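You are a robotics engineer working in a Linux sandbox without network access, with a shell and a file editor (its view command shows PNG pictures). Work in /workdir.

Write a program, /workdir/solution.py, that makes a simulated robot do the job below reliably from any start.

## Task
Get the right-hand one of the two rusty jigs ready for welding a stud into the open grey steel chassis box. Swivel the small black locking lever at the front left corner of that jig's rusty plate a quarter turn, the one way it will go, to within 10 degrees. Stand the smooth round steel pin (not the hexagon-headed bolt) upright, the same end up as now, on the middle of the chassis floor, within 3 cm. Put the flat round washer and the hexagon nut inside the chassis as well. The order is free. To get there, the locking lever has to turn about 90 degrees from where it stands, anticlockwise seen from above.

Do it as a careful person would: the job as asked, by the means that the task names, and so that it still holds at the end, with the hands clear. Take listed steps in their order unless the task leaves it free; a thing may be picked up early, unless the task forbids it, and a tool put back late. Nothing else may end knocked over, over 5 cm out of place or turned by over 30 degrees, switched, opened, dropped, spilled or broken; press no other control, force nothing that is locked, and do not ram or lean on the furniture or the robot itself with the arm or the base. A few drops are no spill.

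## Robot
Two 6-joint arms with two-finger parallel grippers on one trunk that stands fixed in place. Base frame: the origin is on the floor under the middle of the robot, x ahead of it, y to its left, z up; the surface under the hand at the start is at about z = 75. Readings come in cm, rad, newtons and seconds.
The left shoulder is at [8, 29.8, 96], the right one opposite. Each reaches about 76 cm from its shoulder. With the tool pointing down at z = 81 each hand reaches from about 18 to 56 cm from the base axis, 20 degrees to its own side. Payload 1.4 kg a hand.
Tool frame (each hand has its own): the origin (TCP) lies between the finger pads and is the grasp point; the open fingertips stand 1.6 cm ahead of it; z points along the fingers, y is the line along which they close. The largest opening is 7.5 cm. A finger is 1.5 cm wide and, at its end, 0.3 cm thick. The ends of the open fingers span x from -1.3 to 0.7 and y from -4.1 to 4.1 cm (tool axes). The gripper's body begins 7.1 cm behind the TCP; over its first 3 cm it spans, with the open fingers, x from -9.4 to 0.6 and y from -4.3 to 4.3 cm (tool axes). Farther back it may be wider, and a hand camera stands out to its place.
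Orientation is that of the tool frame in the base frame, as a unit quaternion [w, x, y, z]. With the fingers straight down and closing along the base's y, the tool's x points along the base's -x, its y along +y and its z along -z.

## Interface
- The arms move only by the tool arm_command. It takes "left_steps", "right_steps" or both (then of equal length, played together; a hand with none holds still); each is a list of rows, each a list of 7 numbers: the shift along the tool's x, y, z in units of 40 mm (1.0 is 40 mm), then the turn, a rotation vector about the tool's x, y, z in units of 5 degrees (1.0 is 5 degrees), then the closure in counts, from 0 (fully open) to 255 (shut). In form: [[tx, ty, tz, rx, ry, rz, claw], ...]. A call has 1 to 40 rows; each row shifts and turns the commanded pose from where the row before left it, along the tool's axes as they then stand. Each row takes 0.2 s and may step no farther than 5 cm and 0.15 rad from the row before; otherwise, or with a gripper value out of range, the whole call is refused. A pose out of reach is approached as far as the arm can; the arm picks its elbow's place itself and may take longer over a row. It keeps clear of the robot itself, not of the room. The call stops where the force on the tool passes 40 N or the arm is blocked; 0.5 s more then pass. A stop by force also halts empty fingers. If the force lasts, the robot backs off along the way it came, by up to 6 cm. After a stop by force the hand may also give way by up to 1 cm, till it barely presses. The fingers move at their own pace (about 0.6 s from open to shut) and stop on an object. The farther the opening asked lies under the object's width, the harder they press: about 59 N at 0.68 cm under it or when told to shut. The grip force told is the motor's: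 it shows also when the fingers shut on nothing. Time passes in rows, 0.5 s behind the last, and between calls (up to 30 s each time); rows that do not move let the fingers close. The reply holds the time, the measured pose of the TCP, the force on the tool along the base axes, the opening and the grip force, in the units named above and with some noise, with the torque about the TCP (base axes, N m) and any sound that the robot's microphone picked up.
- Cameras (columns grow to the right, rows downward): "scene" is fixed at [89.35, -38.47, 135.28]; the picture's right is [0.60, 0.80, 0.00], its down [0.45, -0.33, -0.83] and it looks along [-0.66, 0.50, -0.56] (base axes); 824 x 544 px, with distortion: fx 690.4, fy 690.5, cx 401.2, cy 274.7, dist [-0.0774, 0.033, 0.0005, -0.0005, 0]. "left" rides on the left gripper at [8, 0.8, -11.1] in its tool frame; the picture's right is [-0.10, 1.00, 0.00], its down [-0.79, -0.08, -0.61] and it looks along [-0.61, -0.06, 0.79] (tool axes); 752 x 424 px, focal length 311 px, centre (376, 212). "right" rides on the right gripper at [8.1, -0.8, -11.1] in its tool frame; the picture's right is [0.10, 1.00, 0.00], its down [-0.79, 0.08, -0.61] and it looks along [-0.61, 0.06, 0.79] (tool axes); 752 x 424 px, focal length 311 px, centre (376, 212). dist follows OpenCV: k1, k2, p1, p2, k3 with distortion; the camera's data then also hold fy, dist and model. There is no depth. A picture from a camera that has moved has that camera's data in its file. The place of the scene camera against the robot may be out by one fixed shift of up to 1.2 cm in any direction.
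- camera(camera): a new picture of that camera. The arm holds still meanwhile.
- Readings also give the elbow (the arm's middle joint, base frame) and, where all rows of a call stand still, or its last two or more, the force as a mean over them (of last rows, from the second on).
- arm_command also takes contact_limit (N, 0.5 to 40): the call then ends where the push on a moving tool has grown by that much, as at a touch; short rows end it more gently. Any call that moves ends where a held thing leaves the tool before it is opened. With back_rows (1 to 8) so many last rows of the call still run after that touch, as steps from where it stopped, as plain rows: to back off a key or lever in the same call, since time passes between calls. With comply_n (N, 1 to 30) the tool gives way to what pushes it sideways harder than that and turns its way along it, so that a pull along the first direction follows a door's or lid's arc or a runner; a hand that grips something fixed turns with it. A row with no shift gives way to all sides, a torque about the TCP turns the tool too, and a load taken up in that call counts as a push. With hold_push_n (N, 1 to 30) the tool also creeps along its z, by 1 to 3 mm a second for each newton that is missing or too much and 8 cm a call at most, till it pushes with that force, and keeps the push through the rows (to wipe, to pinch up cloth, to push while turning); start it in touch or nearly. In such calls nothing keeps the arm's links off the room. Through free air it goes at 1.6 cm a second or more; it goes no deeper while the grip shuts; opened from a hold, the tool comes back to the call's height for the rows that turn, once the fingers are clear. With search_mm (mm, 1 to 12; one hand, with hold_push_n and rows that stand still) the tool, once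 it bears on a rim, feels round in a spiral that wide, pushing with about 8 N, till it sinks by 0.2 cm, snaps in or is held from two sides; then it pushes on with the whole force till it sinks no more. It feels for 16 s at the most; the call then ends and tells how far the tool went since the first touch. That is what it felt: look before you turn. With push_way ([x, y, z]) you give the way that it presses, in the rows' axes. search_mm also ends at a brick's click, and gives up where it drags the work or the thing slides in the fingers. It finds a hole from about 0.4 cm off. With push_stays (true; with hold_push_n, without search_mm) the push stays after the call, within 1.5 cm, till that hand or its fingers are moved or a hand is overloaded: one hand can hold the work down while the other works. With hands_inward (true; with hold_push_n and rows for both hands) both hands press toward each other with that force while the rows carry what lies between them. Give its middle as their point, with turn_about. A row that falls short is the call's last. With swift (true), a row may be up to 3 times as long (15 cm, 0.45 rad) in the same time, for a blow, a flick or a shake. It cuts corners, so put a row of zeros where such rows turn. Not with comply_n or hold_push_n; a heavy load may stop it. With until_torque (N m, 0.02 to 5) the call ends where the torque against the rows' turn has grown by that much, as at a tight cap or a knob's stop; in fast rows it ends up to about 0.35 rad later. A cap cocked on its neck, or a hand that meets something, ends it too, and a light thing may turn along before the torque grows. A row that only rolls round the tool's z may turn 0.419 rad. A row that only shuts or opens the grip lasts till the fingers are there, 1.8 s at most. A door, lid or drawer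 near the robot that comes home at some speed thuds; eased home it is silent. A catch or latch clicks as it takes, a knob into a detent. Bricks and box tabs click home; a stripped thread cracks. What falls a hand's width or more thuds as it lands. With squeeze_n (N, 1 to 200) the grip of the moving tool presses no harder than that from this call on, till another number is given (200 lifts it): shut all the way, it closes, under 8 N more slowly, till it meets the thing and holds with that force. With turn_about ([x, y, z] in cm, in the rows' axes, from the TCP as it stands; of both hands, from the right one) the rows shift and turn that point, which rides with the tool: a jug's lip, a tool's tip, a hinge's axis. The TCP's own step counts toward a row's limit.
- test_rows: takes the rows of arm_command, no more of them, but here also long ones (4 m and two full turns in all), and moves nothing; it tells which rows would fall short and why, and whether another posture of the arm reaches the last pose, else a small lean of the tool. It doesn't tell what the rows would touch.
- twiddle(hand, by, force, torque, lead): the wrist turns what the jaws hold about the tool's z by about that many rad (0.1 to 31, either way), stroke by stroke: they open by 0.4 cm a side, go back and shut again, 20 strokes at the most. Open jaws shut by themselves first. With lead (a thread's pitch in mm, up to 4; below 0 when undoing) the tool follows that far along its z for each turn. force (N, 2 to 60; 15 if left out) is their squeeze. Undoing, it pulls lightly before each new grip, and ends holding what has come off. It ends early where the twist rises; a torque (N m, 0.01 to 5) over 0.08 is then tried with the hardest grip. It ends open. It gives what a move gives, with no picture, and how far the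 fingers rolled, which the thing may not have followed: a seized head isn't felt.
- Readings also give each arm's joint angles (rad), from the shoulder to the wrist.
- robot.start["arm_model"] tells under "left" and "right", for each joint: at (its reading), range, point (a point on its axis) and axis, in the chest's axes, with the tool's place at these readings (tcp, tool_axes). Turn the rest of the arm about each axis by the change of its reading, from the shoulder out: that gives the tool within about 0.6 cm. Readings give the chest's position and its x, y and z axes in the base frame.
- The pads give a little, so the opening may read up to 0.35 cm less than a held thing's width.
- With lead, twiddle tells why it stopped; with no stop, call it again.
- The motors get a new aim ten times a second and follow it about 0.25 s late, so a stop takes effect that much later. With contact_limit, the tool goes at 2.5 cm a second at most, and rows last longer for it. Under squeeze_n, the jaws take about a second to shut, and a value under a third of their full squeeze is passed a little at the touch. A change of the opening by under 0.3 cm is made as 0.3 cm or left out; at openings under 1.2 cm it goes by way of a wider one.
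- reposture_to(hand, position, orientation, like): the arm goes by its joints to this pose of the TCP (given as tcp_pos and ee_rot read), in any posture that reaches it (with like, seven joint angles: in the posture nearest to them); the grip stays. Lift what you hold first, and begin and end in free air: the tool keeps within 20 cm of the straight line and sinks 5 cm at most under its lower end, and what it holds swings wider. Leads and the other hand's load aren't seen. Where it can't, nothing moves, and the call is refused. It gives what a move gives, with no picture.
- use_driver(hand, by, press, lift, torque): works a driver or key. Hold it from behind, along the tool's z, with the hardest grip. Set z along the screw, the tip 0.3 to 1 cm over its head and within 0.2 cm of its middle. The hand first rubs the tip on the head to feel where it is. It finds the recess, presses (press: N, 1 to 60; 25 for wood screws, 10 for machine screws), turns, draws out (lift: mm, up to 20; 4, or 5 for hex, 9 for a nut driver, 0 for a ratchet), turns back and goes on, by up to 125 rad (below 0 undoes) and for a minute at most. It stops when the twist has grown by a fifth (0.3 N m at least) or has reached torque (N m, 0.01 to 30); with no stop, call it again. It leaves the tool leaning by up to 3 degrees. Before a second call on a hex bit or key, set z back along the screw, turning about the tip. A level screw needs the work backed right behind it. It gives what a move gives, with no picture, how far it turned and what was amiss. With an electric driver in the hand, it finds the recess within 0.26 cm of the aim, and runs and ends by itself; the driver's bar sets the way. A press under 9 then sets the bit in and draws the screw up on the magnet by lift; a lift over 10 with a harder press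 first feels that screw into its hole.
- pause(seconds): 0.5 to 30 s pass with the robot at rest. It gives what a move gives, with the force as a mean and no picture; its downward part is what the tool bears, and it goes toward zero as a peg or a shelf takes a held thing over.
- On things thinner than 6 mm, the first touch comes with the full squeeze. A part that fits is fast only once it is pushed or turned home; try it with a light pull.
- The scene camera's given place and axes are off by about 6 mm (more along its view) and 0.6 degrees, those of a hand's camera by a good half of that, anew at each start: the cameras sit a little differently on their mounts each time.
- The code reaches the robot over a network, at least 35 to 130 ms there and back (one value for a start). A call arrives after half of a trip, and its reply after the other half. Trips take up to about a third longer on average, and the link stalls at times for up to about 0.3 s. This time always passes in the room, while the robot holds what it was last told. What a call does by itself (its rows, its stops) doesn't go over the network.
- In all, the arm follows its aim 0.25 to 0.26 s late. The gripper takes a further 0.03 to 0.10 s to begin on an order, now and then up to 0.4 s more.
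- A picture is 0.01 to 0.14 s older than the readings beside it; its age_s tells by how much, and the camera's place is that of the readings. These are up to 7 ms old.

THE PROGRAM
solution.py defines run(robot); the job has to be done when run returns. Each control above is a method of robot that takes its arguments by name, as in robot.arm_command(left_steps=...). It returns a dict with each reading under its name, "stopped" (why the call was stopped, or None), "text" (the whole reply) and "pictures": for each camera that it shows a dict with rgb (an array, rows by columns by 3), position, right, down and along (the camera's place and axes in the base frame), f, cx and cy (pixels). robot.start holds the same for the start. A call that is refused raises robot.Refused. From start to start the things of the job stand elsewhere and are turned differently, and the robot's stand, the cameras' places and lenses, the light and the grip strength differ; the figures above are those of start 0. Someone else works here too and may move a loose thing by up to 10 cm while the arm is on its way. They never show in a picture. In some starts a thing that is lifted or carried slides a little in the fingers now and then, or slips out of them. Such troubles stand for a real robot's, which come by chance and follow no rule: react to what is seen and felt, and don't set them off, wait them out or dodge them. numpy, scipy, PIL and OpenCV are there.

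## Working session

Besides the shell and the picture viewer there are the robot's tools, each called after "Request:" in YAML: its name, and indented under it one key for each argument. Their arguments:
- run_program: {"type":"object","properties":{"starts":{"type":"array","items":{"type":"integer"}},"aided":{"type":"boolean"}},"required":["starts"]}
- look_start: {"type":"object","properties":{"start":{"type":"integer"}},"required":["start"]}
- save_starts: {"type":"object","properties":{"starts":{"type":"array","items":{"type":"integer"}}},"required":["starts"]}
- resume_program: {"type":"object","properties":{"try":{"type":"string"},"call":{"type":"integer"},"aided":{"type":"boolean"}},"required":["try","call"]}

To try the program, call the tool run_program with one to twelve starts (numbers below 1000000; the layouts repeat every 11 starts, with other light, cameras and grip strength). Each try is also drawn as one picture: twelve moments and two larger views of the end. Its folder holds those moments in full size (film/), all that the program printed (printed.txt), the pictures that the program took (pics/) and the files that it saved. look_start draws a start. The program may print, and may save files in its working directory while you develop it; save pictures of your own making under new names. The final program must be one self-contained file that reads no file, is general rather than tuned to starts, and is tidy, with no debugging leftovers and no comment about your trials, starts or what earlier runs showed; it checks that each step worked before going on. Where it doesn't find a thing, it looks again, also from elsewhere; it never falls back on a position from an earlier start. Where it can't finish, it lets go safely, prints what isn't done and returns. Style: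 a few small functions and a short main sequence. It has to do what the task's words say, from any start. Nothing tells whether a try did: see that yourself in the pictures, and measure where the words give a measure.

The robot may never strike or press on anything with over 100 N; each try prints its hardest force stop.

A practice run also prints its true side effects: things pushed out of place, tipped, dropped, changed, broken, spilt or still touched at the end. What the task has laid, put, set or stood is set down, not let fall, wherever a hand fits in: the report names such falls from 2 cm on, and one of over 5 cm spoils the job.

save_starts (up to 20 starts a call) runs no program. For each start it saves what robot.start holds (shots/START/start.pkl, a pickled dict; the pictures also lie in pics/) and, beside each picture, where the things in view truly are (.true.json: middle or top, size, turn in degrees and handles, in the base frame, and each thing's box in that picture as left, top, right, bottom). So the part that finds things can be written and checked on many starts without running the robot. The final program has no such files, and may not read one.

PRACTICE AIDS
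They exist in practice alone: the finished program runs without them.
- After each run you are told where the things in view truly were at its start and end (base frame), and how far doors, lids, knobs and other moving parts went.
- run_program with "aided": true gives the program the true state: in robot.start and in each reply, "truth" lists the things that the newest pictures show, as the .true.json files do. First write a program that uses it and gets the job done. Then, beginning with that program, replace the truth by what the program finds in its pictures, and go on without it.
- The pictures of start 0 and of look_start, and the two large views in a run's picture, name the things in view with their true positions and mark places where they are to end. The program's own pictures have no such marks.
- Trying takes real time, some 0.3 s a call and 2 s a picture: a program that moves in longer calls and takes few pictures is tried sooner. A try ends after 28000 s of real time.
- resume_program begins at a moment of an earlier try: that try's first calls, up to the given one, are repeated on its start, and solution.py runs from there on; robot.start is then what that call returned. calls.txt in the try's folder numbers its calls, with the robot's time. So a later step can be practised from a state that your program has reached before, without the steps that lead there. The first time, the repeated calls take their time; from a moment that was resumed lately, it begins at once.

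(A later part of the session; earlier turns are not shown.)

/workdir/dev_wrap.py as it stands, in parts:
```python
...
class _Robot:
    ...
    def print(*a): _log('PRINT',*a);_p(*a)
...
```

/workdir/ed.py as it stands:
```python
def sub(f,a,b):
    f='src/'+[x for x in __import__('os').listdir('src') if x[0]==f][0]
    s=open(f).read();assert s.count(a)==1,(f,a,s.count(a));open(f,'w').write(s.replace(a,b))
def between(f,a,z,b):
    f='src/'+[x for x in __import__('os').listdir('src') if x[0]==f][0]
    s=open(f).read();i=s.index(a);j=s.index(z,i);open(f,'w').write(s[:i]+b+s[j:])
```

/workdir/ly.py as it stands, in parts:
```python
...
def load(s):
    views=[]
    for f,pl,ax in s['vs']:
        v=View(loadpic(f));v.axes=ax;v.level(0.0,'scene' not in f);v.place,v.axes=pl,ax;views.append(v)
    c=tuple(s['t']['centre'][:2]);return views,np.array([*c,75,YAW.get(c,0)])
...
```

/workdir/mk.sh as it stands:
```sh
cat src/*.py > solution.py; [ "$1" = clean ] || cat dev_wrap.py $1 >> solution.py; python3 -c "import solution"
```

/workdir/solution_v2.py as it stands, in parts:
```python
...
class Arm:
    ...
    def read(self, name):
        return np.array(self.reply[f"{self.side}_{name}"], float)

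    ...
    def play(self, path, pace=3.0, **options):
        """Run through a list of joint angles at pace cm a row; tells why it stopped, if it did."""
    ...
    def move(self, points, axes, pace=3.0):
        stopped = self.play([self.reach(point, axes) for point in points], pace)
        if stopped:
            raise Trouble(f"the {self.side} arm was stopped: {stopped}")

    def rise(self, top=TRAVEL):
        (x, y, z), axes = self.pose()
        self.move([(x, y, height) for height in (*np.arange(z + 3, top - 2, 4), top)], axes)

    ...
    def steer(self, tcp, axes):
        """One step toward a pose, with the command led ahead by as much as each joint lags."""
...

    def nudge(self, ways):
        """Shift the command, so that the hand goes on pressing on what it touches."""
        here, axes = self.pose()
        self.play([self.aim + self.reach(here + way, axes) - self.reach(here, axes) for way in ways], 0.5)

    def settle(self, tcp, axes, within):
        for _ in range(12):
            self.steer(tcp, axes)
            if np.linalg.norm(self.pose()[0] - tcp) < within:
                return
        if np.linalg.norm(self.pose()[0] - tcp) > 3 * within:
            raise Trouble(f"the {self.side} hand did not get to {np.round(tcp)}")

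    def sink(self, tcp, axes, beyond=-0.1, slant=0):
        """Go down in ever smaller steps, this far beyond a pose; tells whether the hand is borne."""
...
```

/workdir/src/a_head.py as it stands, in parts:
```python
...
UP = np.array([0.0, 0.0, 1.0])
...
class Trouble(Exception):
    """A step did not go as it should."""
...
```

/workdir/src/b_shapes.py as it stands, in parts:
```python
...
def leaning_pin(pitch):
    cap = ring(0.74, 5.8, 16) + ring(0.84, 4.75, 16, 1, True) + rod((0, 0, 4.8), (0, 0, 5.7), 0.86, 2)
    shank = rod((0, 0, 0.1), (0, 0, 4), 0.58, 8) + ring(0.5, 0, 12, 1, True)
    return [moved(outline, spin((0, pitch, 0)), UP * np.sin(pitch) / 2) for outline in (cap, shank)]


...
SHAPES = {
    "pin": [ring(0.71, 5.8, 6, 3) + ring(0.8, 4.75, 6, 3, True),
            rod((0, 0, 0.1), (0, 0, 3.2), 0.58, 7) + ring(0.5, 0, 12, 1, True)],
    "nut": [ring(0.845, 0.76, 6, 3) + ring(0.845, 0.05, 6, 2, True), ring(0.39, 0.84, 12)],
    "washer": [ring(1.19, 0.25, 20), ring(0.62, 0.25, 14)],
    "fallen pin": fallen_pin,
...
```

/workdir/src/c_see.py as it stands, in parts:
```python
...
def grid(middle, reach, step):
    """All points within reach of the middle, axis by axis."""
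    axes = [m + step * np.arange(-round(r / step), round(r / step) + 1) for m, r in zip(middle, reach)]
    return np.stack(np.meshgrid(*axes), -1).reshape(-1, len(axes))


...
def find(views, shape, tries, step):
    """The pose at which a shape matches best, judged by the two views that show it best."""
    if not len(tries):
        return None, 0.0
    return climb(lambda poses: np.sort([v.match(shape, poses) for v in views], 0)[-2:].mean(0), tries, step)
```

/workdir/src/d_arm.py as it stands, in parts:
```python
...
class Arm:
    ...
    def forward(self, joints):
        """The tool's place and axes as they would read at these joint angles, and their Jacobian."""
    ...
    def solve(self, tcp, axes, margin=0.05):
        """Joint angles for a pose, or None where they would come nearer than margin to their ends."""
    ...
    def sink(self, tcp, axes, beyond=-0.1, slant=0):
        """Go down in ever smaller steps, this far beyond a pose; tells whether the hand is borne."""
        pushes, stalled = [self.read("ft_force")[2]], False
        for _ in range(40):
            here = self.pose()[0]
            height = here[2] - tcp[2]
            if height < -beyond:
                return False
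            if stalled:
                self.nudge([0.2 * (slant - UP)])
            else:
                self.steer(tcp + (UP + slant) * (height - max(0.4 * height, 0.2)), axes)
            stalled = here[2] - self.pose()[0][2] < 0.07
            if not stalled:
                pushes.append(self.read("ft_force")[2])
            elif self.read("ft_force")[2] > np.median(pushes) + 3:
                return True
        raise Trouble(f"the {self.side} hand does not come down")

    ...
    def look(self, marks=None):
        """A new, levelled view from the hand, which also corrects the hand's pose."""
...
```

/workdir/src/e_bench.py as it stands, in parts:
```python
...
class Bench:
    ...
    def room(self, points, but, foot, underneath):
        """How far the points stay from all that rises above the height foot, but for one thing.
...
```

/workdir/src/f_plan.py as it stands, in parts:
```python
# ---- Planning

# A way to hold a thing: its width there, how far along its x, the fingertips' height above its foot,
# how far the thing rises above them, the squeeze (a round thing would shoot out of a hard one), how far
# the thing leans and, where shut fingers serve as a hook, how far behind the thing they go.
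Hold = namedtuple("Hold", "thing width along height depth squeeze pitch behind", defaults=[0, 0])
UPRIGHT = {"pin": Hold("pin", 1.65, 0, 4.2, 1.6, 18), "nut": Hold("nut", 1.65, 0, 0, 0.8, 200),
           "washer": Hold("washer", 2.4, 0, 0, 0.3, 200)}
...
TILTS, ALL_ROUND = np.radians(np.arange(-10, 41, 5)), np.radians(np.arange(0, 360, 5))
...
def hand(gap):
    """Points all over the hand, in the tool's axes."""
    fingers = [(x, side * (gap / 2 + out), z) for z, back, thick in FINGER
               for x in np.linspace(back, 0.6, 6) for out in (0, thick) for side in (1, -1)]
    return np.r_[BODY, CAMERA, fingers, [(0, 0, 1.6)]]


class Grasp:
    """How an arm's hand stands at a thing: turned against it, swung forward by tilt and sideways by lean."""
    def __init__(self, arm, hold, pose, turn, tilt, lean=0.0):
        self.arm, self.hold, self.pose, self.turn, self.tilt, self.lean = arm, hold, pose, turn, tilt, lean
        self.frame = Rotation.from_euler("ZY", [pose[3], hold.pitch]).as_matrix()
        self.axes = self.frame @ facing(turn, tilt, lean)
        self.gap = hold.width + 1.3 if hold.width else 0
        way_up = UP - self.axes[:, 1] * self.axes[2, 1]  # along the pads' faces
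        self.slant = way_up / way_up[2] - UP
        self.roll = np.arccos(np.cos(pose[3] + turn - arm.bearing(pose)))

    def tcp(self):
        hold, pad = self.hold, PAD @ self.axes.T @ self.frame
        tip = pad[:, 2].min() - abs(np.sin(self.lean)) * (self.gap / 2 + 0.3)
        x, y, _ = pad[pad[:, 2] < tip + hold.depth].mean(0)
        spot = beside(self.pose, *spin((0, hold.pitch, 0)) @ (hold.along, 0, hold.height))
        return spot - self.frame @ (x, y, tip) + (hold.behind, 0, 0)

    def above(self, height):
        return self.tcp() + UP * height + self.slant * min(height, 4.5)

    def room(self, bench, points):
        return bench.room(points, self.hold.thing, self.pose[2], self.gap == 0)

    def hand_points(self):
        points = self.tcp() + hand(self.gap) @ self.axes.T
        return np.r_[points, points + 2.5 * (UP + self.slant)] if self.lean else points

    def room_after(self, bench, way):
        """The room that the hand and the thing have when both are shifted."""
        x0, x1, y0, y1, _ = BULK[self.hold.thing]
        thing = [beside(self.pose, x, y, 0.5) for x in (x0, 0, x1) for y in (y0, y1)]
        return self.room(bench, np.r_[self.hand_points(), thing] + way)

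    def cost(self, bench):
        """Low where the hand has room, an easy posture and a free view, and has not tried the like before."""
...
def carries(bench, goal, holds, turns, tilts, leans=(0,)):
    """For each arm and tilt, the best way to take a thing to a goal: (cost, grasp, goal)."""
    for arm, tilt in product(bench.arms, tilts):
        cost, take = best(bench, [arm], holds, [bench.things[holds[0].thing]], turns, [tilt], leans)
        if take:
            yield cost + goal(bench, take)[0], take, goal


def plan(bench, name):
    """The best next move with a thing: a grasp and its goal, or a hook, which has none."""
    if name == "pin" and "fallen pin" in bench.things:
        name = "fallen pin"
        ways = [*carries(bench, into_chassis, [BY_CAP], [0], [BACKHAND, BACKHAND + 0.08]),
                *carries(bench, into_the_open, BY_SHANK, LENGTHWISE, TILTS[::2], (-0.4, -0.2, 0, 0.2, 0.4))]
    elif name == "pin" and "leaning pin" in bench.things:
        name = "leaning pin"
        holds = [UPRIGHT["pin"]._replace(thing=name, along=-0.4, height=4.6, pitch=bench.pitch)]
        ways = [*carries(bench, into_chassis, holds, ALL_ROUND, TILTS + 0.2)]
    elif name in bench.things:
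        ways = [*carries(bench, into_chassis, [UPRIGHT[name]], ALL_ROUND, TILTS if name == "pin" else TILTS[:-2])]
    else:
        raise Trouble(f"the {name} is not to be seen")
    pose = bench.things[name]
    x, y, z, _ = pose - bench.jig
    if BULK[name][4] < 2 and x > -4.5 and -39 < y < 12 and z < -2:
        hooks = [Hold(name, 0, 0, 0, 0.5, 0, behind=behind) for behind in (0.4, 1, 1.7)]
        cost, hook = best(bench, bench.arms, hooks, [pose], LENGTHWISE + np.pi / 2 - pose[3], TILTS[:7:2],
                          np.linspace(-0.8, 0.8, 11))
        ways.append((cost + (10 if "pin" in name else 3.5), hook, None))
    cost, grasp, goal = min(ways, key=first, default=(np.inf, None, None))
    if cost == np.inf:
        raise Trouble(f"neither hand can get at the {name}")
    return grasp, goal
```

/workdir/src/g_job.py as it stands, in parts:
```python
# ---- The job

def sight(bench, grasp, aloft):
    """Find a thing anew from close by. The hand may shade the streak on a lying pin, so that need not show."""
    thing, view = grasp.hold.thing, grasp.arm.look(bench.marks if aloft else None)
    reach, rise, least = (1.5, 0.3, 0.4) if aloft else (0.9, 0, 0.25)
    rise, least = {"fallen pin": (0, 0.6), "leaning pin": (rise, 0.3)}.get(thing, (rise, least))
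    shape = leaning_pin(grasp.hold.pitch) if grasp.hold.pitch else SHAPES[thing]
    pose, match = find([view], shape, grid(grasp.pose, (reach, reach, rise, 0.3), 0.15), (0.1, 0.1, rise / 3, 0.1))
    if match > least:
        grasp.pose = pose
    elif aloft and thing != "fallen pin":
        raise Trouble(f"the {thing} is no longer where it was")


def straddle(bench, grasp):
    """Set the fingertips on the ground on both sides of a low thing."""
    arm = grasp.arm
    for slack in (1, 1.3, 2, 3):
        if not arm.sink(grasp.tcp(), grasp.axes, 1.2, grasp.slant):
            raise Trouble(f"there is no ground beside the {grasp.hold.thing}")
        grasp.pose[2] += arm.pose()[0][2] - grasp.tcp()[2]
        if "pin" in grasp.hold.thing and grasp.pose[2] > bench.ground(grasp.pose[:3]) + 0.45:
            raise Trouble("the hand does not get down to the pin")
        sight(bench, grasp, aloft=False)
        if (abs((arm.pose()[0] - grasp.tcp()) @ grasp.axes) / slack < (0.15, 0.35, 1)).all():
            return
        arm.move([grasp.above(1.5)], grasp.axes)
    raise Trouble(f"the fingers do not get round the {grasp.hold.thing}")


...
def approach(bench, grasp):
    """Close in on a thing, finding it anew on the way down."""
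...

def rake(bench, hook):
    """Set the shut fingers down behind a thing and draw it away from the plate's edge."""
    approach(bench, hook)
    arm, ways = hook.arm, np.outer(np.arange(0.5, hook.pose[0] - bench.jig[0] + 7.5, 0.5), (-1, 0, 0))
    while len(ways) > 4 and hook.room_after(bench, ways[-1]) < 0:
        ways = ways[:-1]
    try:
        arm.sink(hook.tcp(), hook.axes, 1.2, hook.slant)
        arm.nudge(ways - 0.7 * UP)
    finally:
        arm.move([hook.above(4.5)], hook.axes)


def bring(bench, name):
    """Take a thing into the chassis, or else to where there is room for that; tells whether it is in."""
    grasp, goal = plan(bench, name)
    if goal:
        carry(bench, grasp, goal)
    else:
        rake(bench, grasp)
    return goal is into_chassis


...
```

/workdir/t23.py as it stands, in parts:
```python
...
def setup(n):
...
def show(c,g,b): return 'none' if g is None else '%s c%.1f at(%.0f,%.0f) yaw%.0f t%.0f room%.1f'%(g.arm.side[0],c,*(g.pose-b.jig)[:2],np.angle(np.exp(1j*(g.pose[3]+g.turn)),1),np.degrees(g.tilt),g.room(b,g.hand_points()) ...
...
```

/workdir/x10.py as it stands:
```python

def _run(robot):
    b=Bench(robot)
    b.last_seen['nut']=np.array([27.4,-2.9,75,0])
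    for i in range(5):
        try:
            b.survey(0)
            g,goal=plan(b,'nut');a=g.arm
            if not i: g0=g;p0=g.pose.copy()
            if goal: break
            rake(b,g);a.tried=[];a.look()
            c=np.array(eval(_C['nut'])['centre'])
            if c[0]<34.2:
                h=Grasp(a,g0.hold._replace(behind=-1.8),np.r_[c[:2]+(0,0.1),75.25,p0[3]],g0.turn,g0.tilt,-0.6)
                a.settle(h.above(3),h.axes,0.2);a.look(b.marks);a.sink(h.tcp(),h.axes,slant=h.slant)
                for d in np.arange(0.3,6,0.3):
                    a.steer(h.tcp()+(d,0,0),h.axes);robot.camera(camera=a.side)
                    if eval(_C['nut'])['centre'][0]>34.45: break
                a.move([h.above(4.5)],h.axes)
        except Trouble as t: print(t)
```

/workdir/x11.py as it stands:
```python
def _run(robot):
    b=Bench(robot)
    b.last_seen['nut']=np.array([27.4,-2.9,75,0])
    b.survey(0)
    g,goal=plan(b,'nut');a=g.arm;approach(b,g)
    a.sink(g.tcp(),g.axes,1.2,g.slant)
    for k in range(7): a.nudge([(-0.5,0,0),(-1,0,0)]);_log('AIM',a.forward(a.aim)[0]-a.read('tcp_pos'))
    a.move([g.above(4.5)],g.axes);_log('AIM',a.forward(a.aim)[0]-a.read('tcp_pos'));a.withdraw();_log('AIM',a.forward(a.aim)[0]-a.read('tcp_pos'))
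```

Request:
resume_program:
  try: "039_start233"
  call: 111

```text
start 233: the program ran to its end; ended at 406 s after 78 calls; force stops 0; side effects: none; picture: runs/043_start233/film.png
truly, at the start (base frame, cm): locking lever middle [34.8, 13.1, 82.6], turned to 0.0 degrees (shut 0.0, open 90.0); stop pin middle [28.5, -8.9, 77.9], turned -62.0 degrees; steel chassis middle [49.5, -1.5, 84.6], turned -90.0 degrees; washer middle [39.1, 31.0, 75.1], turned 103.0 degrees; nut middle [27.4, -2.9, 75.4], turned 147.0 degrees; right swing clamp arm middle [47.6, -22.4, 90.5], turned to 0.0 degrees (shut 0.0, open 90.0); right swing clamp rod middle [51.6, -22.4, 87.3], slid to 0.0 (shut 0.0, open 1.2); air tube offcut middle [44.2, -38.8, 75.3], turned -90.0 degrees; start box lead middle [26.5, -31.0, 74.4]; steel strip middle [55.4, -36.7, 75.1], turned -72.0 degrees; bolt middle [28.0, -15.7, 75.9], turned -90.0 degrees; red start button middle [51.1, -49.2, 82.8], slid to -0.0 (shut 0.0, open 0.4); start button box middle [50.4, -48.5, 78.9], turned -48.0 degrees; foot switch middle [33.6, 54.6, 79.3], turned -90.0 degrees; rear jig near clamp arm middle [52.9, 54.4, 92.7], turned to 0.0 degrees (shut 0.0, open 90.0); rear jig near clamp rod middle [52.9, 52.1, 88.3], slid to 0.0 (shut 0.0, open 2.5)
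truly, at the end (base frame, cm): locking lever middle [34.8, 13.1, 82.6], turned to 0.0 degrees (shut 0.0, open 90.0); stop pin middle [49.9, -1.2, 83.1], turned -85.0 degrees; steel chassis middle [49.5, -1.5, 84.6], turned -90.0 degrees; washer middle [39.1, 31.0, 75.1], turned 103.0 degrees; nut middle [34.6, -8.4, 75.4], turned 153.0 degrees; right swing clamp arm middle [47.6, -22.4, 90.5], turned to 0.0 degrees (shut 0.0, open 90.0); start box lead middle [26.5, -31.0, 74.4]; bolt middle [28.0, -15.7, 75.9], turned -90.0 degrees; right swing clamp rod middle [51.6, -22.4, 87.3], slid to 0.0 (shut 0.0, open 1.2); left swing clamp rod middle [46.2, 20.0, 87.5], slid to 0.0 (shut 0.0, open 3.0); left swing clamp arm middle [48.5, 20.0, 91.7], turned to 0.0 degrees (shut 0.0, open 90.0); air tube offcut middle [44.2, -38.8, 75.3], turned -90.0 degrees; foot switch middle [33.6, 54.6, 79.3], turned -90.0 degrees; pedal lead middle [25.6, 38.9, 66.1]; red start button middle [51.1, -49.2, 82.8], slid to -0.0 (shut 0.0, open 0.4); start button box middle [50.4, -48.5, 78.9], turned -48.0 degrees
truly, parts that move: locking lever turns from 0 (shut) to 90 (open) degrees: 0 at the start, 0 to 0 on the way, 0 at the end; right swing clamp arm turns from 0 (shut) to 90 (open) degrees: 0 at the start, 0 to 0 on the way, 0 at the end; right swing clamp rod slides from 0 (shut) to 12 (open) mm: 0 at the start, 0 to 0 on the way, 0 at the end; red start button slides from 0 (shut) to 4 (open) mm: -0 at the start, -0 to -0 on the way, -0 at the end; rear jig near clamp arm turns from 0 (shut) to 90 (open) degrees: 0 at the start, 0 to 0 on the way, 0 at the end; rear jig near clamp rod slides from 0 (shut) to 25 (open) mm: 0 at the start, 0 to 0 on the way, 0 at the end; left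 swing clamp rod slides from 0 (shut) to 30 (open) mm: 0 at the start, 0 to 0 on the way, 0 at the end; left swing clamp arm turns from 0 (shut) to 90 (open) degrees: 0 at the start, 0 to 0 on the way, 0 at the end
```

```bash
cd /workdir && sed -n '/PLAN/,$p' runs/043_start233/log.txt | grep -E 'PRINT|STOPPED|TEXT|press|AIM' | cut -c1-330
```

```text
 62   press [33.78 -8.25 77.08] [-0.4 -1.1  4.8]
 63   press [33.84 -8.22 77.08] [-0.8 -0.5  3.9]
 64   press [33.79 -8.15 77.06] [-0.3 -1.3  4.5]
 65   press [33.79 -8.04 77.03] [1.1 0.5 5.1]
 66   press [33.59 -8.03 77.02] [ 0.7 -0.5  3.9]
 67   press [33.55 -8.01 76.99] [0.3 0.  5.7]
 68   press [32.71 -7.87 76.99] [ 1.6 -0.1  3.7]
 68 AIM [-0.71 -0.39 -1.31]
 69   press [31.53 -8.3  76.27] [ 1.4 -0.7  2.3]
 69 AIM [-0.52  0.01 -0.57]
 70   press [31.52 -8.3  76.27] [ 2.2 -1.1  2. ]
 70 AIM [-1.51 -0.01 -0.55]
 71   press [31.52 -8.3  76.27] [ 1.8 -0.3  2.7]
 71 AIM [-2.48 -0.07 -0.52]
 72   press [31.52 -8.3  76.27] [ 2.2 -1.   2.5]
 72 AIM [-3.42 -0.16 -0.48]
 73   press [31.52 -8.3  76.27] [ 1.1 -0.5  1.8]
 73 AIM [-4.33 -0.28 -0.42]
 74   press [31.52 -8.3  76.27] [1.8 0.5 1.6]
 74 AIM [-5.22 -0.43 -0.34]
 75 AIM [-3.83  0.13  1.66]
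 78 AIM [-5.19 -0.07  0.22]
```

```bash
cd /workdir && python3 - <<'EOF'
from ed import *
sub('f','''# how far the thing rises above them, the squeeze (a round thing would shoot out of a hard one), how far
# the thing leans and, where shut fingers serve as a hook, how far behind the thing they go.
Hold = namedtuple("Hold", "thing width along height depth squeeze pitch behind", defaults=[0, 0])''',
'''# how far the thing rises above them, the squeeze (a round thing would shoot out of a hard one), how far
# the thing leans, whether the fingers slide in lengthwise under the rusty plate and, where shut fingers
# serve as a hook, how far behind the thing they go.
Hold = namedtuple("Hold", "thing width along height depth squeeze pitch under behind", defaults=[0, False, 0])''')
sub('f','''        way_up = UP - self.axes[:, 1] * self.axes[2, 1]  # along the pads' faces
''','''        way_up = -self.axes[:, 2] if hold.under else UP - self.axes[:, 1] * self.axes[2, 1]  # along the pads
''')
sub('f','''    def room(self, bench, points):
        return bench.room(points, self.hold.thing, self.pose[2], self.gap == 0)
''','''    def room(self, bench, points):
        return bench.room(points, self.hold.thing, self.pose[2], self.hold.under)
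''')
sub('f','''if self.lean else points''','''if self.lean or self.hold.under else points''')
sub('f','''        """The room that the hand and the thing have when both are shifted."""''','''        """The room that the hand and the thing have to rise when both are shifted."""''')
sub('f','''        return self.room(bench, np.r_[self.hand_points(), thing] + way)''','''        return bench.room(np.r_[self.hand_points(), thing] + way, self.hold.thing, self.pose[2], False)''')
sub('f','''        hooks = [Hold(name, 0, 0, 0, 0.5, 0, behind=behind) for behind in (0.4, 1, 1.7)]
''','''        if name in UPRIGHT:
            ways += carries(bench, into_chassis, [UPRIGHT[name]._replace(under=True)], ALL_ROUND, -TILTS[6:10])
        hooks = [Hold(name, 0, 0, 0, 0.5, 0, under=True, behind=behind) for behind in (0.4, 1, 1.7)]
''')
between('g','def sight','def straddle','''def sight(bench, grasp, aloft):
    """Find a thing anew from close by. One under the plate, or a lying pin in the hand's shade, need not show."""
    hold, view = grasp.hold, grasp.arm.look(bench.marks if aloft else None)
    reach, rise, least = (1.5, 0.3, 0.4) if aloft else (0.9, 0, 0.4 if hold.under else 0.25)
    rise, least = {"fallen pin": (0, 0.6), "leaning pin": (rise, 0.3)}.get(hold.thing, (rise, least))
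    shape = leaning_pin(hold.pitch) if hold.pitch else SHAPES[hold.thing]
    pose, match = find([view], shape, grid(grasp.pose, (reach, reach, rise, 0.3), 0.15), (0.1, 0.1, rise / 3, 0.1))
    if match > least:
        grasp.pose = pose
    elif aloft and not hold.under and hold.thing != "fallen pin":
        raise Trouble(f"the {hold.thing} is no longer where it was")


''')
EOF
sh mk.sh; cat > t41.py <<'EOF'
from t23 import *
def one(q):
    n,p=q
    arms,b,T=setup(n)
    b.things['pin']=b.chassis+(0,0,.25,0)
    b.things['nut']=b.jig+(*p,-5,0.53)
    try:
        t,goal=plan(b,'nut');return '%s %s lean %.2f behind %.1f %s'%(q,show(t.cost(b),t,b),t.lean,t.hold.behind,bool(goal))
    except Trouble as e: return '%s %s'%(q,e)
from multiprocessing import Pool
for s in Pool(2).map(one,[(n,(x,y)) for n,y in ((2,-20.7),(2,-14),(1,-20),(7,-3),(10,-18)) for x in (-2,-1,0,0.8)]): print(s)
arms,b,T=setup(2);L=[]
for f in glob.glob('runs/03[18]_*/finds.pkl')+glob.glob('runs/036_*/finds.pkl'):
    V,J=pickle.load(open(f,'rb'))
    for n,side,a0,q0,a1,q1,F in J:
        a=arms[side=='right']
        if np.linalg.norm(a.forward(a1)[0]-a.forward(a0)[0])>6: L.append((np.linalg.norm(a.forward(a1)[0]-a.forward(q1)[0]),f[5:17],n))
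L.sort();print(len(L),np.percentile([l[0] for l in L],[50,90,99,100]))
import collections;print(collections.Counter(l[1] for l in L if l[0]>1.7))
EOF
OMP_NUM_THREADS=1 python3 t41.py
```

```text
(2, (-2, -20.7)) r c1.9 at(-2,-21) yaw90 t0 room0.9 lean -0.64 behind 1.0 False
(2, (-1, -20.7)) r c3.0 at(-1,-21) yaw90 t0 room0.5 lean -0.80 behind 1.0 False
(2, (0, -20.7)) r c3.9 at(0,-21) yaw90 t0 room0.4 lean -0.80 behind 0.4 False
(2, (0.8, -20.7)) neither hand can get at the nut
(2, (-2, -14)) l c2.0 at(-2,-14) yaw-90 t0 room0.7 lean 0.80 behind 1.7 False
(2, (-1, -14)) l c3.1 at(-1,-14) yaw-90 t0 room0.5 lean 0.80 behind 1.0 False
(2, (0, -14)) l c4.4 at(0,-14) yaw-90 t0 room0.3 lean 0.80 behind 0.4 False
(2, (0.8, -14)) neither hand can get at the nut
(1, (-2, -20)) r c1.8 at(-2,-20) yaw90 t0 room0.9 lean -0.64 behind 1.0 False
(1, (-1, -20)) r c3.0 at(-1,-20) yaw90 t0 room0.5 lean -0.80 behind 1.0 False
(1, (0, -20)) r c3.9 at(0,-20) yaw90 t0 room0.4 lean -0.80 behind 0.4 False
(1, (0.8, -20)) neither hand can get at the nut
(7, (-2, -3)) r c2.3 at(-2,-3) yaw90 t0 room1.2 lean -0.64 behind 0.4 False
(7, (-1, -3)) r c3.3 at(-1,-3) yaw90 t0 room0.7 lean -0.80 behind 0.4 False
(7, (0, -3)) r c6.1 at(0,-3) yaw90 t0 room0.1 lean -0.80 behind 0.4 False
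(7, (0.8, -3)) neither hand can get at the nut
(10, (-2, -18)) r c1.9 at(-2,-18) yaw90 t0 room1.0 lean -0.48 behind 0.4 False
(10, (-1, -18)) r c3.7 at(-1,-18) yaw90 t0 room0.2 lean -0.64 behind 1.0 False
(10, (0, -18)) r c7.5 at(0,-18) yaw90 t0 room-0.2 lean -0.64 behind 0.4 False
(10, (0.8, -18)) neither hand can get at the nut
1904 [0.35 0.61 3.45 5.1 ]
Counter({'031_start131': 19, '031_start124': 5, '031_start125': 1})
```

```bash
cd /workdir && cat > t43.py <<'EOF'
from t23 import *
arms,b,T=setup(2)
b.things['pin']=b.chassis+(0,0,.25,0)
for y in (-20.7,):
  b.things['nut']=b.jig+(0,y,-5,0.)
  for a,yaws in ((arms[0],(-170,-160,-145,-130)),(arms[1],(150,135))):
    for yaw in yaws:
      for t in (-35,-25):
        g=Grasp(a,UPRIGHT['nut']._replace(under=True),b.things['nut'],np.radians(yaw),np.radians(t))
        P=g.hand_points();r=[g.room(b,p[None]) for p in P];k=np.argmin(r)
        print(a.side,yaw,t,'roll %.2f room %.1f'%(g.roll,min(r)),P[k]-b.jig[:3],'cost %.1f'%g.cost(b),a.solve(g.tcp(),g.axes,-9))
V,J=pickle.load(open('runs/031_start131/finds.pkl','rb'));k=0
for i,(n,side,a0,q0,a1,q1,F) in enumerate(J):
    a=arms[side=='right'];d=a.forward(a1)[0]-a.forward(q1)[0]
    if np.linalg.norm(d)>1.5:
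        print(n,side,a.forward(q1)[0],d,q1,F);k+=1
        if k>5: break
EOF
python3 t43.py; grep -E 'PLAN|PRINT' runs/031_start131/log.txt | cut -c1-130
```

```text
left -170 -35 roll 2.04 room -2.3 [-20.95 -20.84   5.13] cost 376.5 [ 1.2   0.95  0.    1.57  0.49  2.17 -1.81]
left -170 -25 roll 2.04 room -0.5 [ -0.36 -22.97  -0.54] cost 15.4 [ 1.16  0.91  0.    1.53  0.59  1.99 -1.84]
left -160 -35 roll 1.87 room -2.0 [-20.61 -24.48   5.13] cost 227.1 [ 1.21  1.05  0.    1.35  0.73  2.18 -1.59]
left -160 -25 roll 1.87 room -0.6 [ -0.37 -23.15  -0.75] cost 17.8 [ 1.16  1.    0.    1.36  0.76  2.01 -1.64]
left -145 -35 roll 1.60 room -0.6 [ -0.17 -23.47  -0.78] cost 17.8 [ 1.2   1.25  0.    0.93  1.12  2.16 -1.28]
left -145 -25 roll 1.60 room -0.7 [ -0.12 -22.59  -0.75] cost 18.5 [ 1.16  1.16  0.    1.04  1.04  2.   -1.35]
left -130 -35 roll 1.34 room -0.7 [ -0.06 -26.65  -0.65] cost 18.2 None
left -130 -25 roll 1.34 room -0.7 [  0.37 -22.55  -0.75] cost 18.1 [ 1.14  1.41  0.    0.52  1.41  1.96 -1.09]
right 150 -35 roll 1.97 room -1.3 [-19.86 -13.27   5.5 ] cost 53.9 [ 1.02  0.7   0.    2.09  0.33  2.18 -1.6 ]
right 150 -25 roll 1.97 room -0.7 [ -0.29 -18.83  -0.75] cost 18.4 [ 0.96  0.63  0.    2.1   0.37  2.01 -1.67]
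right 135 -35 roll 1.71 room -0.6 [ -0.18 -18.44  -0.78] cost 17.4 [ 1.01  0.81  0.    1.85  0.63  2.16 -1.3 ]
right 135 -25 roll 1.71 room -0.7 [  0.21 -18.82  -0.75] cost 18.1 [ 0.95  0.73  0.    1.91  0.59  2.   -1.38]
218 left [ 18.41  30.84 100.45] [ 1.31 -1.44 -0.18] [-0.   -0.38  0.    2.04  1.5   1.63  0.05] [-1.   7.1  1.4]
220 left [ 17.79  31.15 100.15] [ 1.93 -1.75  0.12] [-0.01 -0.39  0.    2.06  1.51  1.65  0.05] [-5.7  9.4 -2.5]
223 left [ 17.79  31.15 100.15] [ 1.93 -1.75  0.12] [-0.01 -0.39  0.    2.06  1.51  1.65  0.05] [-5.5  8.7 -2.7]
225 left [ 17.91  31.31 100.1 ] [ 1.81 -1.92  0.17] [-0.01 -0.38  0.    2.06  1.5   1.66  0.04] [-3.9  6.2 -4.5]
228 right [ 21.54 -26.3   96.52] [-1.41 -2.82  3.57] [ 0.19 -0.29  0.    2.13  1.28  1.55  0.11] [1.3 1.7 0.9]
234 right [20.44 -3.31 97.92] [ 0.59 -2.28  2.1 ] [0.96 0.19 0.   1.62 1.31 1.57 0.89] [-1.3 -3.7 -1.5]
 25 PLAN right pin a0.0 b0.0 at [-5.37 -3.61 -5.07  0.89] yaw106 turn55 tilt0 lean0.0 room1.4 cost 1.4 -> right pin a0.0 b0.0 at [
 74 PLAN right nut a0.0 b0.0 at [-6.96  7.6  -4.96  0.12] yaw72 turn65 tilt0 lean0.0 room1.4 cost 1.4 -> right nut a0.0 b0.0 at [ 
 78 PRINT the right arm was stopped: out of reach
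101 PLAN left nut a0.0 b0.0 at [-6.98  7.58 -4.98  0.19] yaw-94 turn255 tilt0 lean0.0 room1.6 cost 1.3 -> left nut a0.0 b0.0 at [1
188 PLAN left nut a0.0 b0.0 at [-7.42 -0.86 -5.01  0.69] yaw-81 turn240 tilt10 lean0.0 room1.4 cost 1.1 -> left nut a0.0 b0.0 at [
193 PRINT the nut is no longer where it was
216 PLAN right washer a0.0 b0.0 at [-5.26 21.79 -4.95  1.01] yaw78 turn20 tilt30 lean0.0 room2.1 cost 1.9 -> right washer a0.0 b0.
217 PRINT the right arm was stopped: out of reach
222 PRINT the right arm was stopped: out of reach
245 PLAN left washer a0.0 b0.0 at [-5.27 21.82 -4.98  0.69] yaw85 turn45 tilt20 lean0.0 room2.0 cost 1.2 -> left washer a0.0 b0.0 
383 PRINT The jig is ready.
```

```bash
cd /workdir && python3 - <<'EOF'
from ed import *
s=open('solution_v2.py').read()
i,j=s.index('# ---- Planning'),s.index('# ---- The job')
open('src/f_plan.py','w').write(s[i:j]);open('src/g_job.py','w').write(s[j:])
sub('g','''"""Find a thing anew from close by. The hand may shade the streak on a lying pin, so that need not show."""''',
'''"""Find a thing anew from close by. A lying pin or a thing to be hooked may be too shaded to show."""''')
sub('g','elif aloft and thing != "fallen pin":','elif aloft and grasp.gap and thing != "fallen pin":')
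between('g','def rake','def bring','''def rake(bench, hook):
    """Set the shut fingers down behind a thing and draw it away from the plate, straightening the hand."""
    arm = hook.arm
    approach(bench, hook)
    stroke = [Grasp(arm, hook.hold, hook.pose - (way, 0, 0, 0), hook.turn, hook.tilt, hook.lean * (1 - way / 12))
              for way in np.arange(0, hook.pose[0] - bench.jig[0] + 7.5, 0.5)]
    while len(stroke) > 5 and stroke[-1].room_after(bench, 0) < 0:
        stroke.pop()
    try:
        arm.sink(hook.tcp(), hook.axes, 1.2, hook.slant)
        lead = arm.aim - arm.reach(hook.tcp() + 0.5 * UP, hook.axes)
        arm.play([lead + arm.reach(step.tcp(), step.axes) for step in stroke], 0.5)
    finally:
        arm.move([hook.above(4.5)], hook.axes)


''')
between('d','    def nudge','    def settle','''    def nudge(self, way):
        """Shift the command, so that the hand goes on pressing on what it touches."""
        here, axes = self.pose()
        self.play([self.aim + self.reach(here + way, axes) - self.reach(here, axes)], 0.5)

''')
sub('d','self.nudge([0.2 * (slant - UP)])','self.nudge(0.2 * (slant - UP))')
sub('d','''            raise Trouble(f"the {self.side} arm was stopped: {stopped}")

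    def rise''','''            raise Trouble(f"the {self.side} arm was stopped: {stopped}")
        if np.linalg.norm(self.forward(self.aim)[0] - self.read("tcp_pos")) > 2:
            self.aim = self.read("joint angles")  # close to its own body, the robot cuts rows short without a word

    def rise''')
s=open('x10.py').read().replace('range(5)','range(7)').replace('if goal: break','if goal: g=Grasp(g0.arm,g0.hold,g.pose,g0.turn+p0[3]-g.pose[3],0,-0.6);a=g.arm').replace("g0.tilt,-0.6)","g0.tilt,-0.6 if c[0]>31 else -0.3)").replace("a.steer(h.tcp()+(d,0,0),h.axes);","h2=Grasp(a,h.hold,h.pose+(d,0,0,0),h.turn,0,max(h.lean-d/12,-0.6));a.steer(h2.tcp(),h2.axes);").replace("0.3,6,0.3","0.3,10,0.3")
open('x10.py','w').write(s)
EOF
sh mk.sh x10.py
```

```text
(no output)
```

Request:
resume_program:
  try: "039_start233"
  call: 111
  aided: true

```text
start 233: the program ran to its end; ended at 1583 s after 771 calls; force stops 1, the hardest at 41 N; side effects: none; picture: runs/044_start233/film.png
truly, at the start (base frame, cm): locking lever middle [34.8, 13.1, 82.6], turned to 0.0 degrees (shut 0.0, open 90.0); stop pin middle [28.5, -8.9, 77.9], turned -62.0 degrees; steel chassis middle [49.5, -1.5, 84.6], turned -90.0 degrees; washer middle [39.1, 31.0, 75.1], turned 103.0 degrees; nut middle [27.4, -2.9, 75.4], turned 147.0 degrees; right swing clamp arm middle [47.6, -22.4, 90.5], turned to 0.0 degrees (shut 0.0, open 90.0); right swing clamp rod middle [51.6, -22.4, 87.3], slid to 0.0 (shut 0.0, open 1.2); air tube offcut middle [44.2, -38.8, 75.3], turned -90.0 degrees; start box lead middle [26.5, -31.0, 74.4]; steel strip middle [55.4, -36.7, 75.1], turned -72.0 degrees; bolt middle [28.0, -15.7, 75.9], turned -90.0 degrees; red start button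 middle [51.1, -49.2, 82.8], slid to -0.0 (shut 0.0, open 0.4); start button box middle [50.4, -48.5, 78.9], turned -48.0 degrees; foot switch middle [33.6, 54.6, 79.3], turned -90.0 degrees; rear jig near clamp arm middle [52.9, 54.4, 92.7], turned to 0.0 degrees (shut 0.0, open 90.0); rear jig near clamp rod middle [52.9, 52.1, 88.3], slid to 0.0 (shut 0.0, open 2.5)
truly, at the end (base frame, cm): locking lever middle [34.8, 13.1, 82.6], turned to 0.0 degrees (shut 0.0, open 90.0); stop pin middle [49.9, -1.2, 83.1], turned -85.0 degrees; steel chassis middle [49.5, -1.5, 84.6], turned -90.0 degrees; washer middle [39.1, 31.0, 75.1], turned 103.0 degrees; nut middle [28.3, -4.1, 75.4], turned 93.0 degrees; bolt middle [28.0, -15.7, 75.9], turned -90.0 degrees; earth lead middle [25.9, 4.1, 67.6]; start box lead middle [26.5, -31.0, 74.4]; right swing clamp arm middle [47.6, -22.4, 90.5], turned to 0.0 degrees (shut 0.0, open 90.0); left swing clamp rod middle [46.2, 20.0, 87.5], slid to 0.0 (shut 0.0, open 3.0); right swing clamp rod middle [51.6, -22.4, 87.3], slid to 0.0 (shut 0.0, open 1.2); left swing clamp arm middle [48.5, 20.0, 91.7], turned to 0.0 degrees (shut 0.0, open 90.0); air tube offcut middle [44.2, -38.8, 75.3], turned -90.0 degrees; red start button middle [51.1, -49.2, 82.8], slid to -0.0 (shut 0.0, open 0.4); start button box middle [50.4, -48.5, 78.9], turned -48.0 degrees; steel strip middle [55.4, -36.7, 75.1], turned -72.0 degrees
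truly, parts that move: locking lever turns from 0 (shut) to 90 (open) degrees: 0 at the start, 0 to 0 on the way, 0 at the end; right swing clamp arm turns from 0 (shut) to 90 (open) degrees: 0 at the start, 0 to 0 on the way, 0 at the end; right swing clamp rod slides from 0 (shut) to 12 (open) mm: 0 at the start, 0 to 0 on the way, 0 at the end; red start button slides from 0 (shut) to 4 (open) mm: -0 at the start, -0 to -0 on the way, -0 at the end; rear jig near clamp arm turns from 0 (shut) to 90 (open) degrees: 0 at the start, 0 to 0 on the way, 0 at the end; rear jig near clamp rod slides from 0 (shut) to 25 (open) mm: 0 at the start, 0 to 0 on the way, 0 at the end; left swing clamp rod slides from 0 (shut) to 30 (open) mm: 0 at the start, 0 to 0 on the way, 0 at the end; left swing clamp arm turns from 0 (shut) to 90 (open) degrees: 0 at the start, 0 to 0 on the way, 0 at the end
the right arm was stopped: stopped in row 2 (right hand): the force on the tool passed its limit at 41 N (the readings are from after the stop); the commanded pose is now the measured one
the left arm cannot reach [25. -4. 80.]
```

```bash
cd /workdir && cat > rk.sh <<'EOF'
sed -n '/PLAN/,$p' $1/log.txt | grep -E 'PLAN|PRINT|STOPPED|TEXT|TRUTH nut|sink' | sed "s/'size.*//; s/ -> .*//" | cut -c1-130 | awk '/TRUTH/{ if (!t) print; t=1; next} {t=0; print}' | grep -v 'sink False'
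EOF
sh rk.sh runs/044_start233
```

```text
 47 PLAN right nut a0.0 b0.4 at [ -0.07 -20.58  -4.93   0.59] yaw90 turn56 tilt0 lean-0.8 room0.4 cost 3.9
 65 sink True
 69 TRUTH nut {'centre': [29.1, -8.2, 75.4], 
 84 TRUTH nut {'centre': [29.3, -8.1, 75.4], 
164 PLAN right nut a0.0 b0.4 at [ -0.3  -19.42  -4.94   0.79] yaw90 turn45 tilt0 lean-0.8 room0.5 cost 3.8
181 sink True
185 TRUTH nut {'centre': [29.1, -7.7, 75.4], 
196 TRUTH nut {'centre': [29.4, -7.6, 75.4], 
253 STOPPED stopped in row 2 (right hand): the force on the tool passed its limit at 41 N (the readings are from after the stop); 
253 TEXT stops so far: 1, the hardest at 41 N
253 TEXT stopped in row 2 (right hand): the force on the tool passed its limit at 41 N (the readings are from after the stop); the
253 PRINT the right arm was stopped: stopped in row 2 (right hand): the force on the tool passed its limit at 41 N (the readings a
261 TRUTH nut {'centre': [34.1, -6.1, 75.4], 
298 PLAN right nut a0.0 b1.0 at [ -0.72 -18.36  -4.96   1.11] yaw90 turn26 tilt0 lean-0.8 room0.5 cost 3.2
313 sink True
317 TRUTH nut {'centre': [27.7, -6.7, 75.4], 
335 TRUTH nut {'centre': [27.9, -6.7, 75.4], 
429 PLAN right nut a0.0 b0.4 at [  0.25 -18.    -4.95   0.47] yaw90 turn63 tilt0 lean-0.8 room0.2 cost 5.1
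448 sink True
452 TRUTH nut {'centre': [35.3, -5.7, 75.4], 
497 PLAN right nut a0.0 b0.4 at [  0.49 -17.97  -5.     0.66] yaw90 turn52 tilt0 lean-0.8 room-0.1 cost 6.9
519 sink True
523 TRUTH nut {'centre': [29.7, -5.9, 75.4], 
533 TRUTH nut {'centre': [29.9, -5.9, 75.4], 
611 PLAN right nut a0.0 b0.4 at [ -0.23 -17.67  -4.95   1.66] yaw90 turn-5 tilt0 lean-0.8 room0.5 cost 3.8
632 sink True
636 TRUTH nut {'centre': [28.0, -6.3, 75.4], 
657 TRUTH nut {'centre': [28.5, -6.1, 75.4], 
745 PLAN left nut a0.0 b1.7 at [ -1.56 -16.59  -5.02   0.74] yaw-90 turn227 tilt0 lean0.8 room0.5 cost 2.4
767 sink True
771 TRUTH nut {'centre': [28.3, -4.1, 75.4], 
771 PRINT the left arm cannot reach [25. -4. 80.]
```

```bash
cd /workdir && awk '$1>=250 && $1<=253' runs/044_start233/log.txt | grep -v TEXT | cut -c1-120; sh mk.sh clean && cp solution.py solution_v3.py && wc -l solution.py && awk 'length>119' solution.py | wc -l; python3 -m pyflakes solution.py 2>&1 | head -3; diff solution_v2.py solution.py | grep -c '^>'
```

```text
250 TRUTH nut {'centre': [34.4, -5.9, 75.4], 'size': [1.9, 1.6, 0.8], 'yaw': 128.0, 'tilt': 4, 'foot_top_z': [75.0, 75.9
251   steer [35.51 -7.68 76.74] off [-1.27 -0.17 -0.08] [-1.2  1.9  0.5] F [-31.3  -2.1  20.6]
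253 STOPPED stopped in row 2 (right hand): the force on the tool passed its limit at 41 N (the readings are from after t
253 PRINT the right arm was stopped: stopped in row 2 (right hand): the force on the tool passed its limit at 41 N (the 
923 solution.py
0
python3.13: No module named pyflakes
15
```

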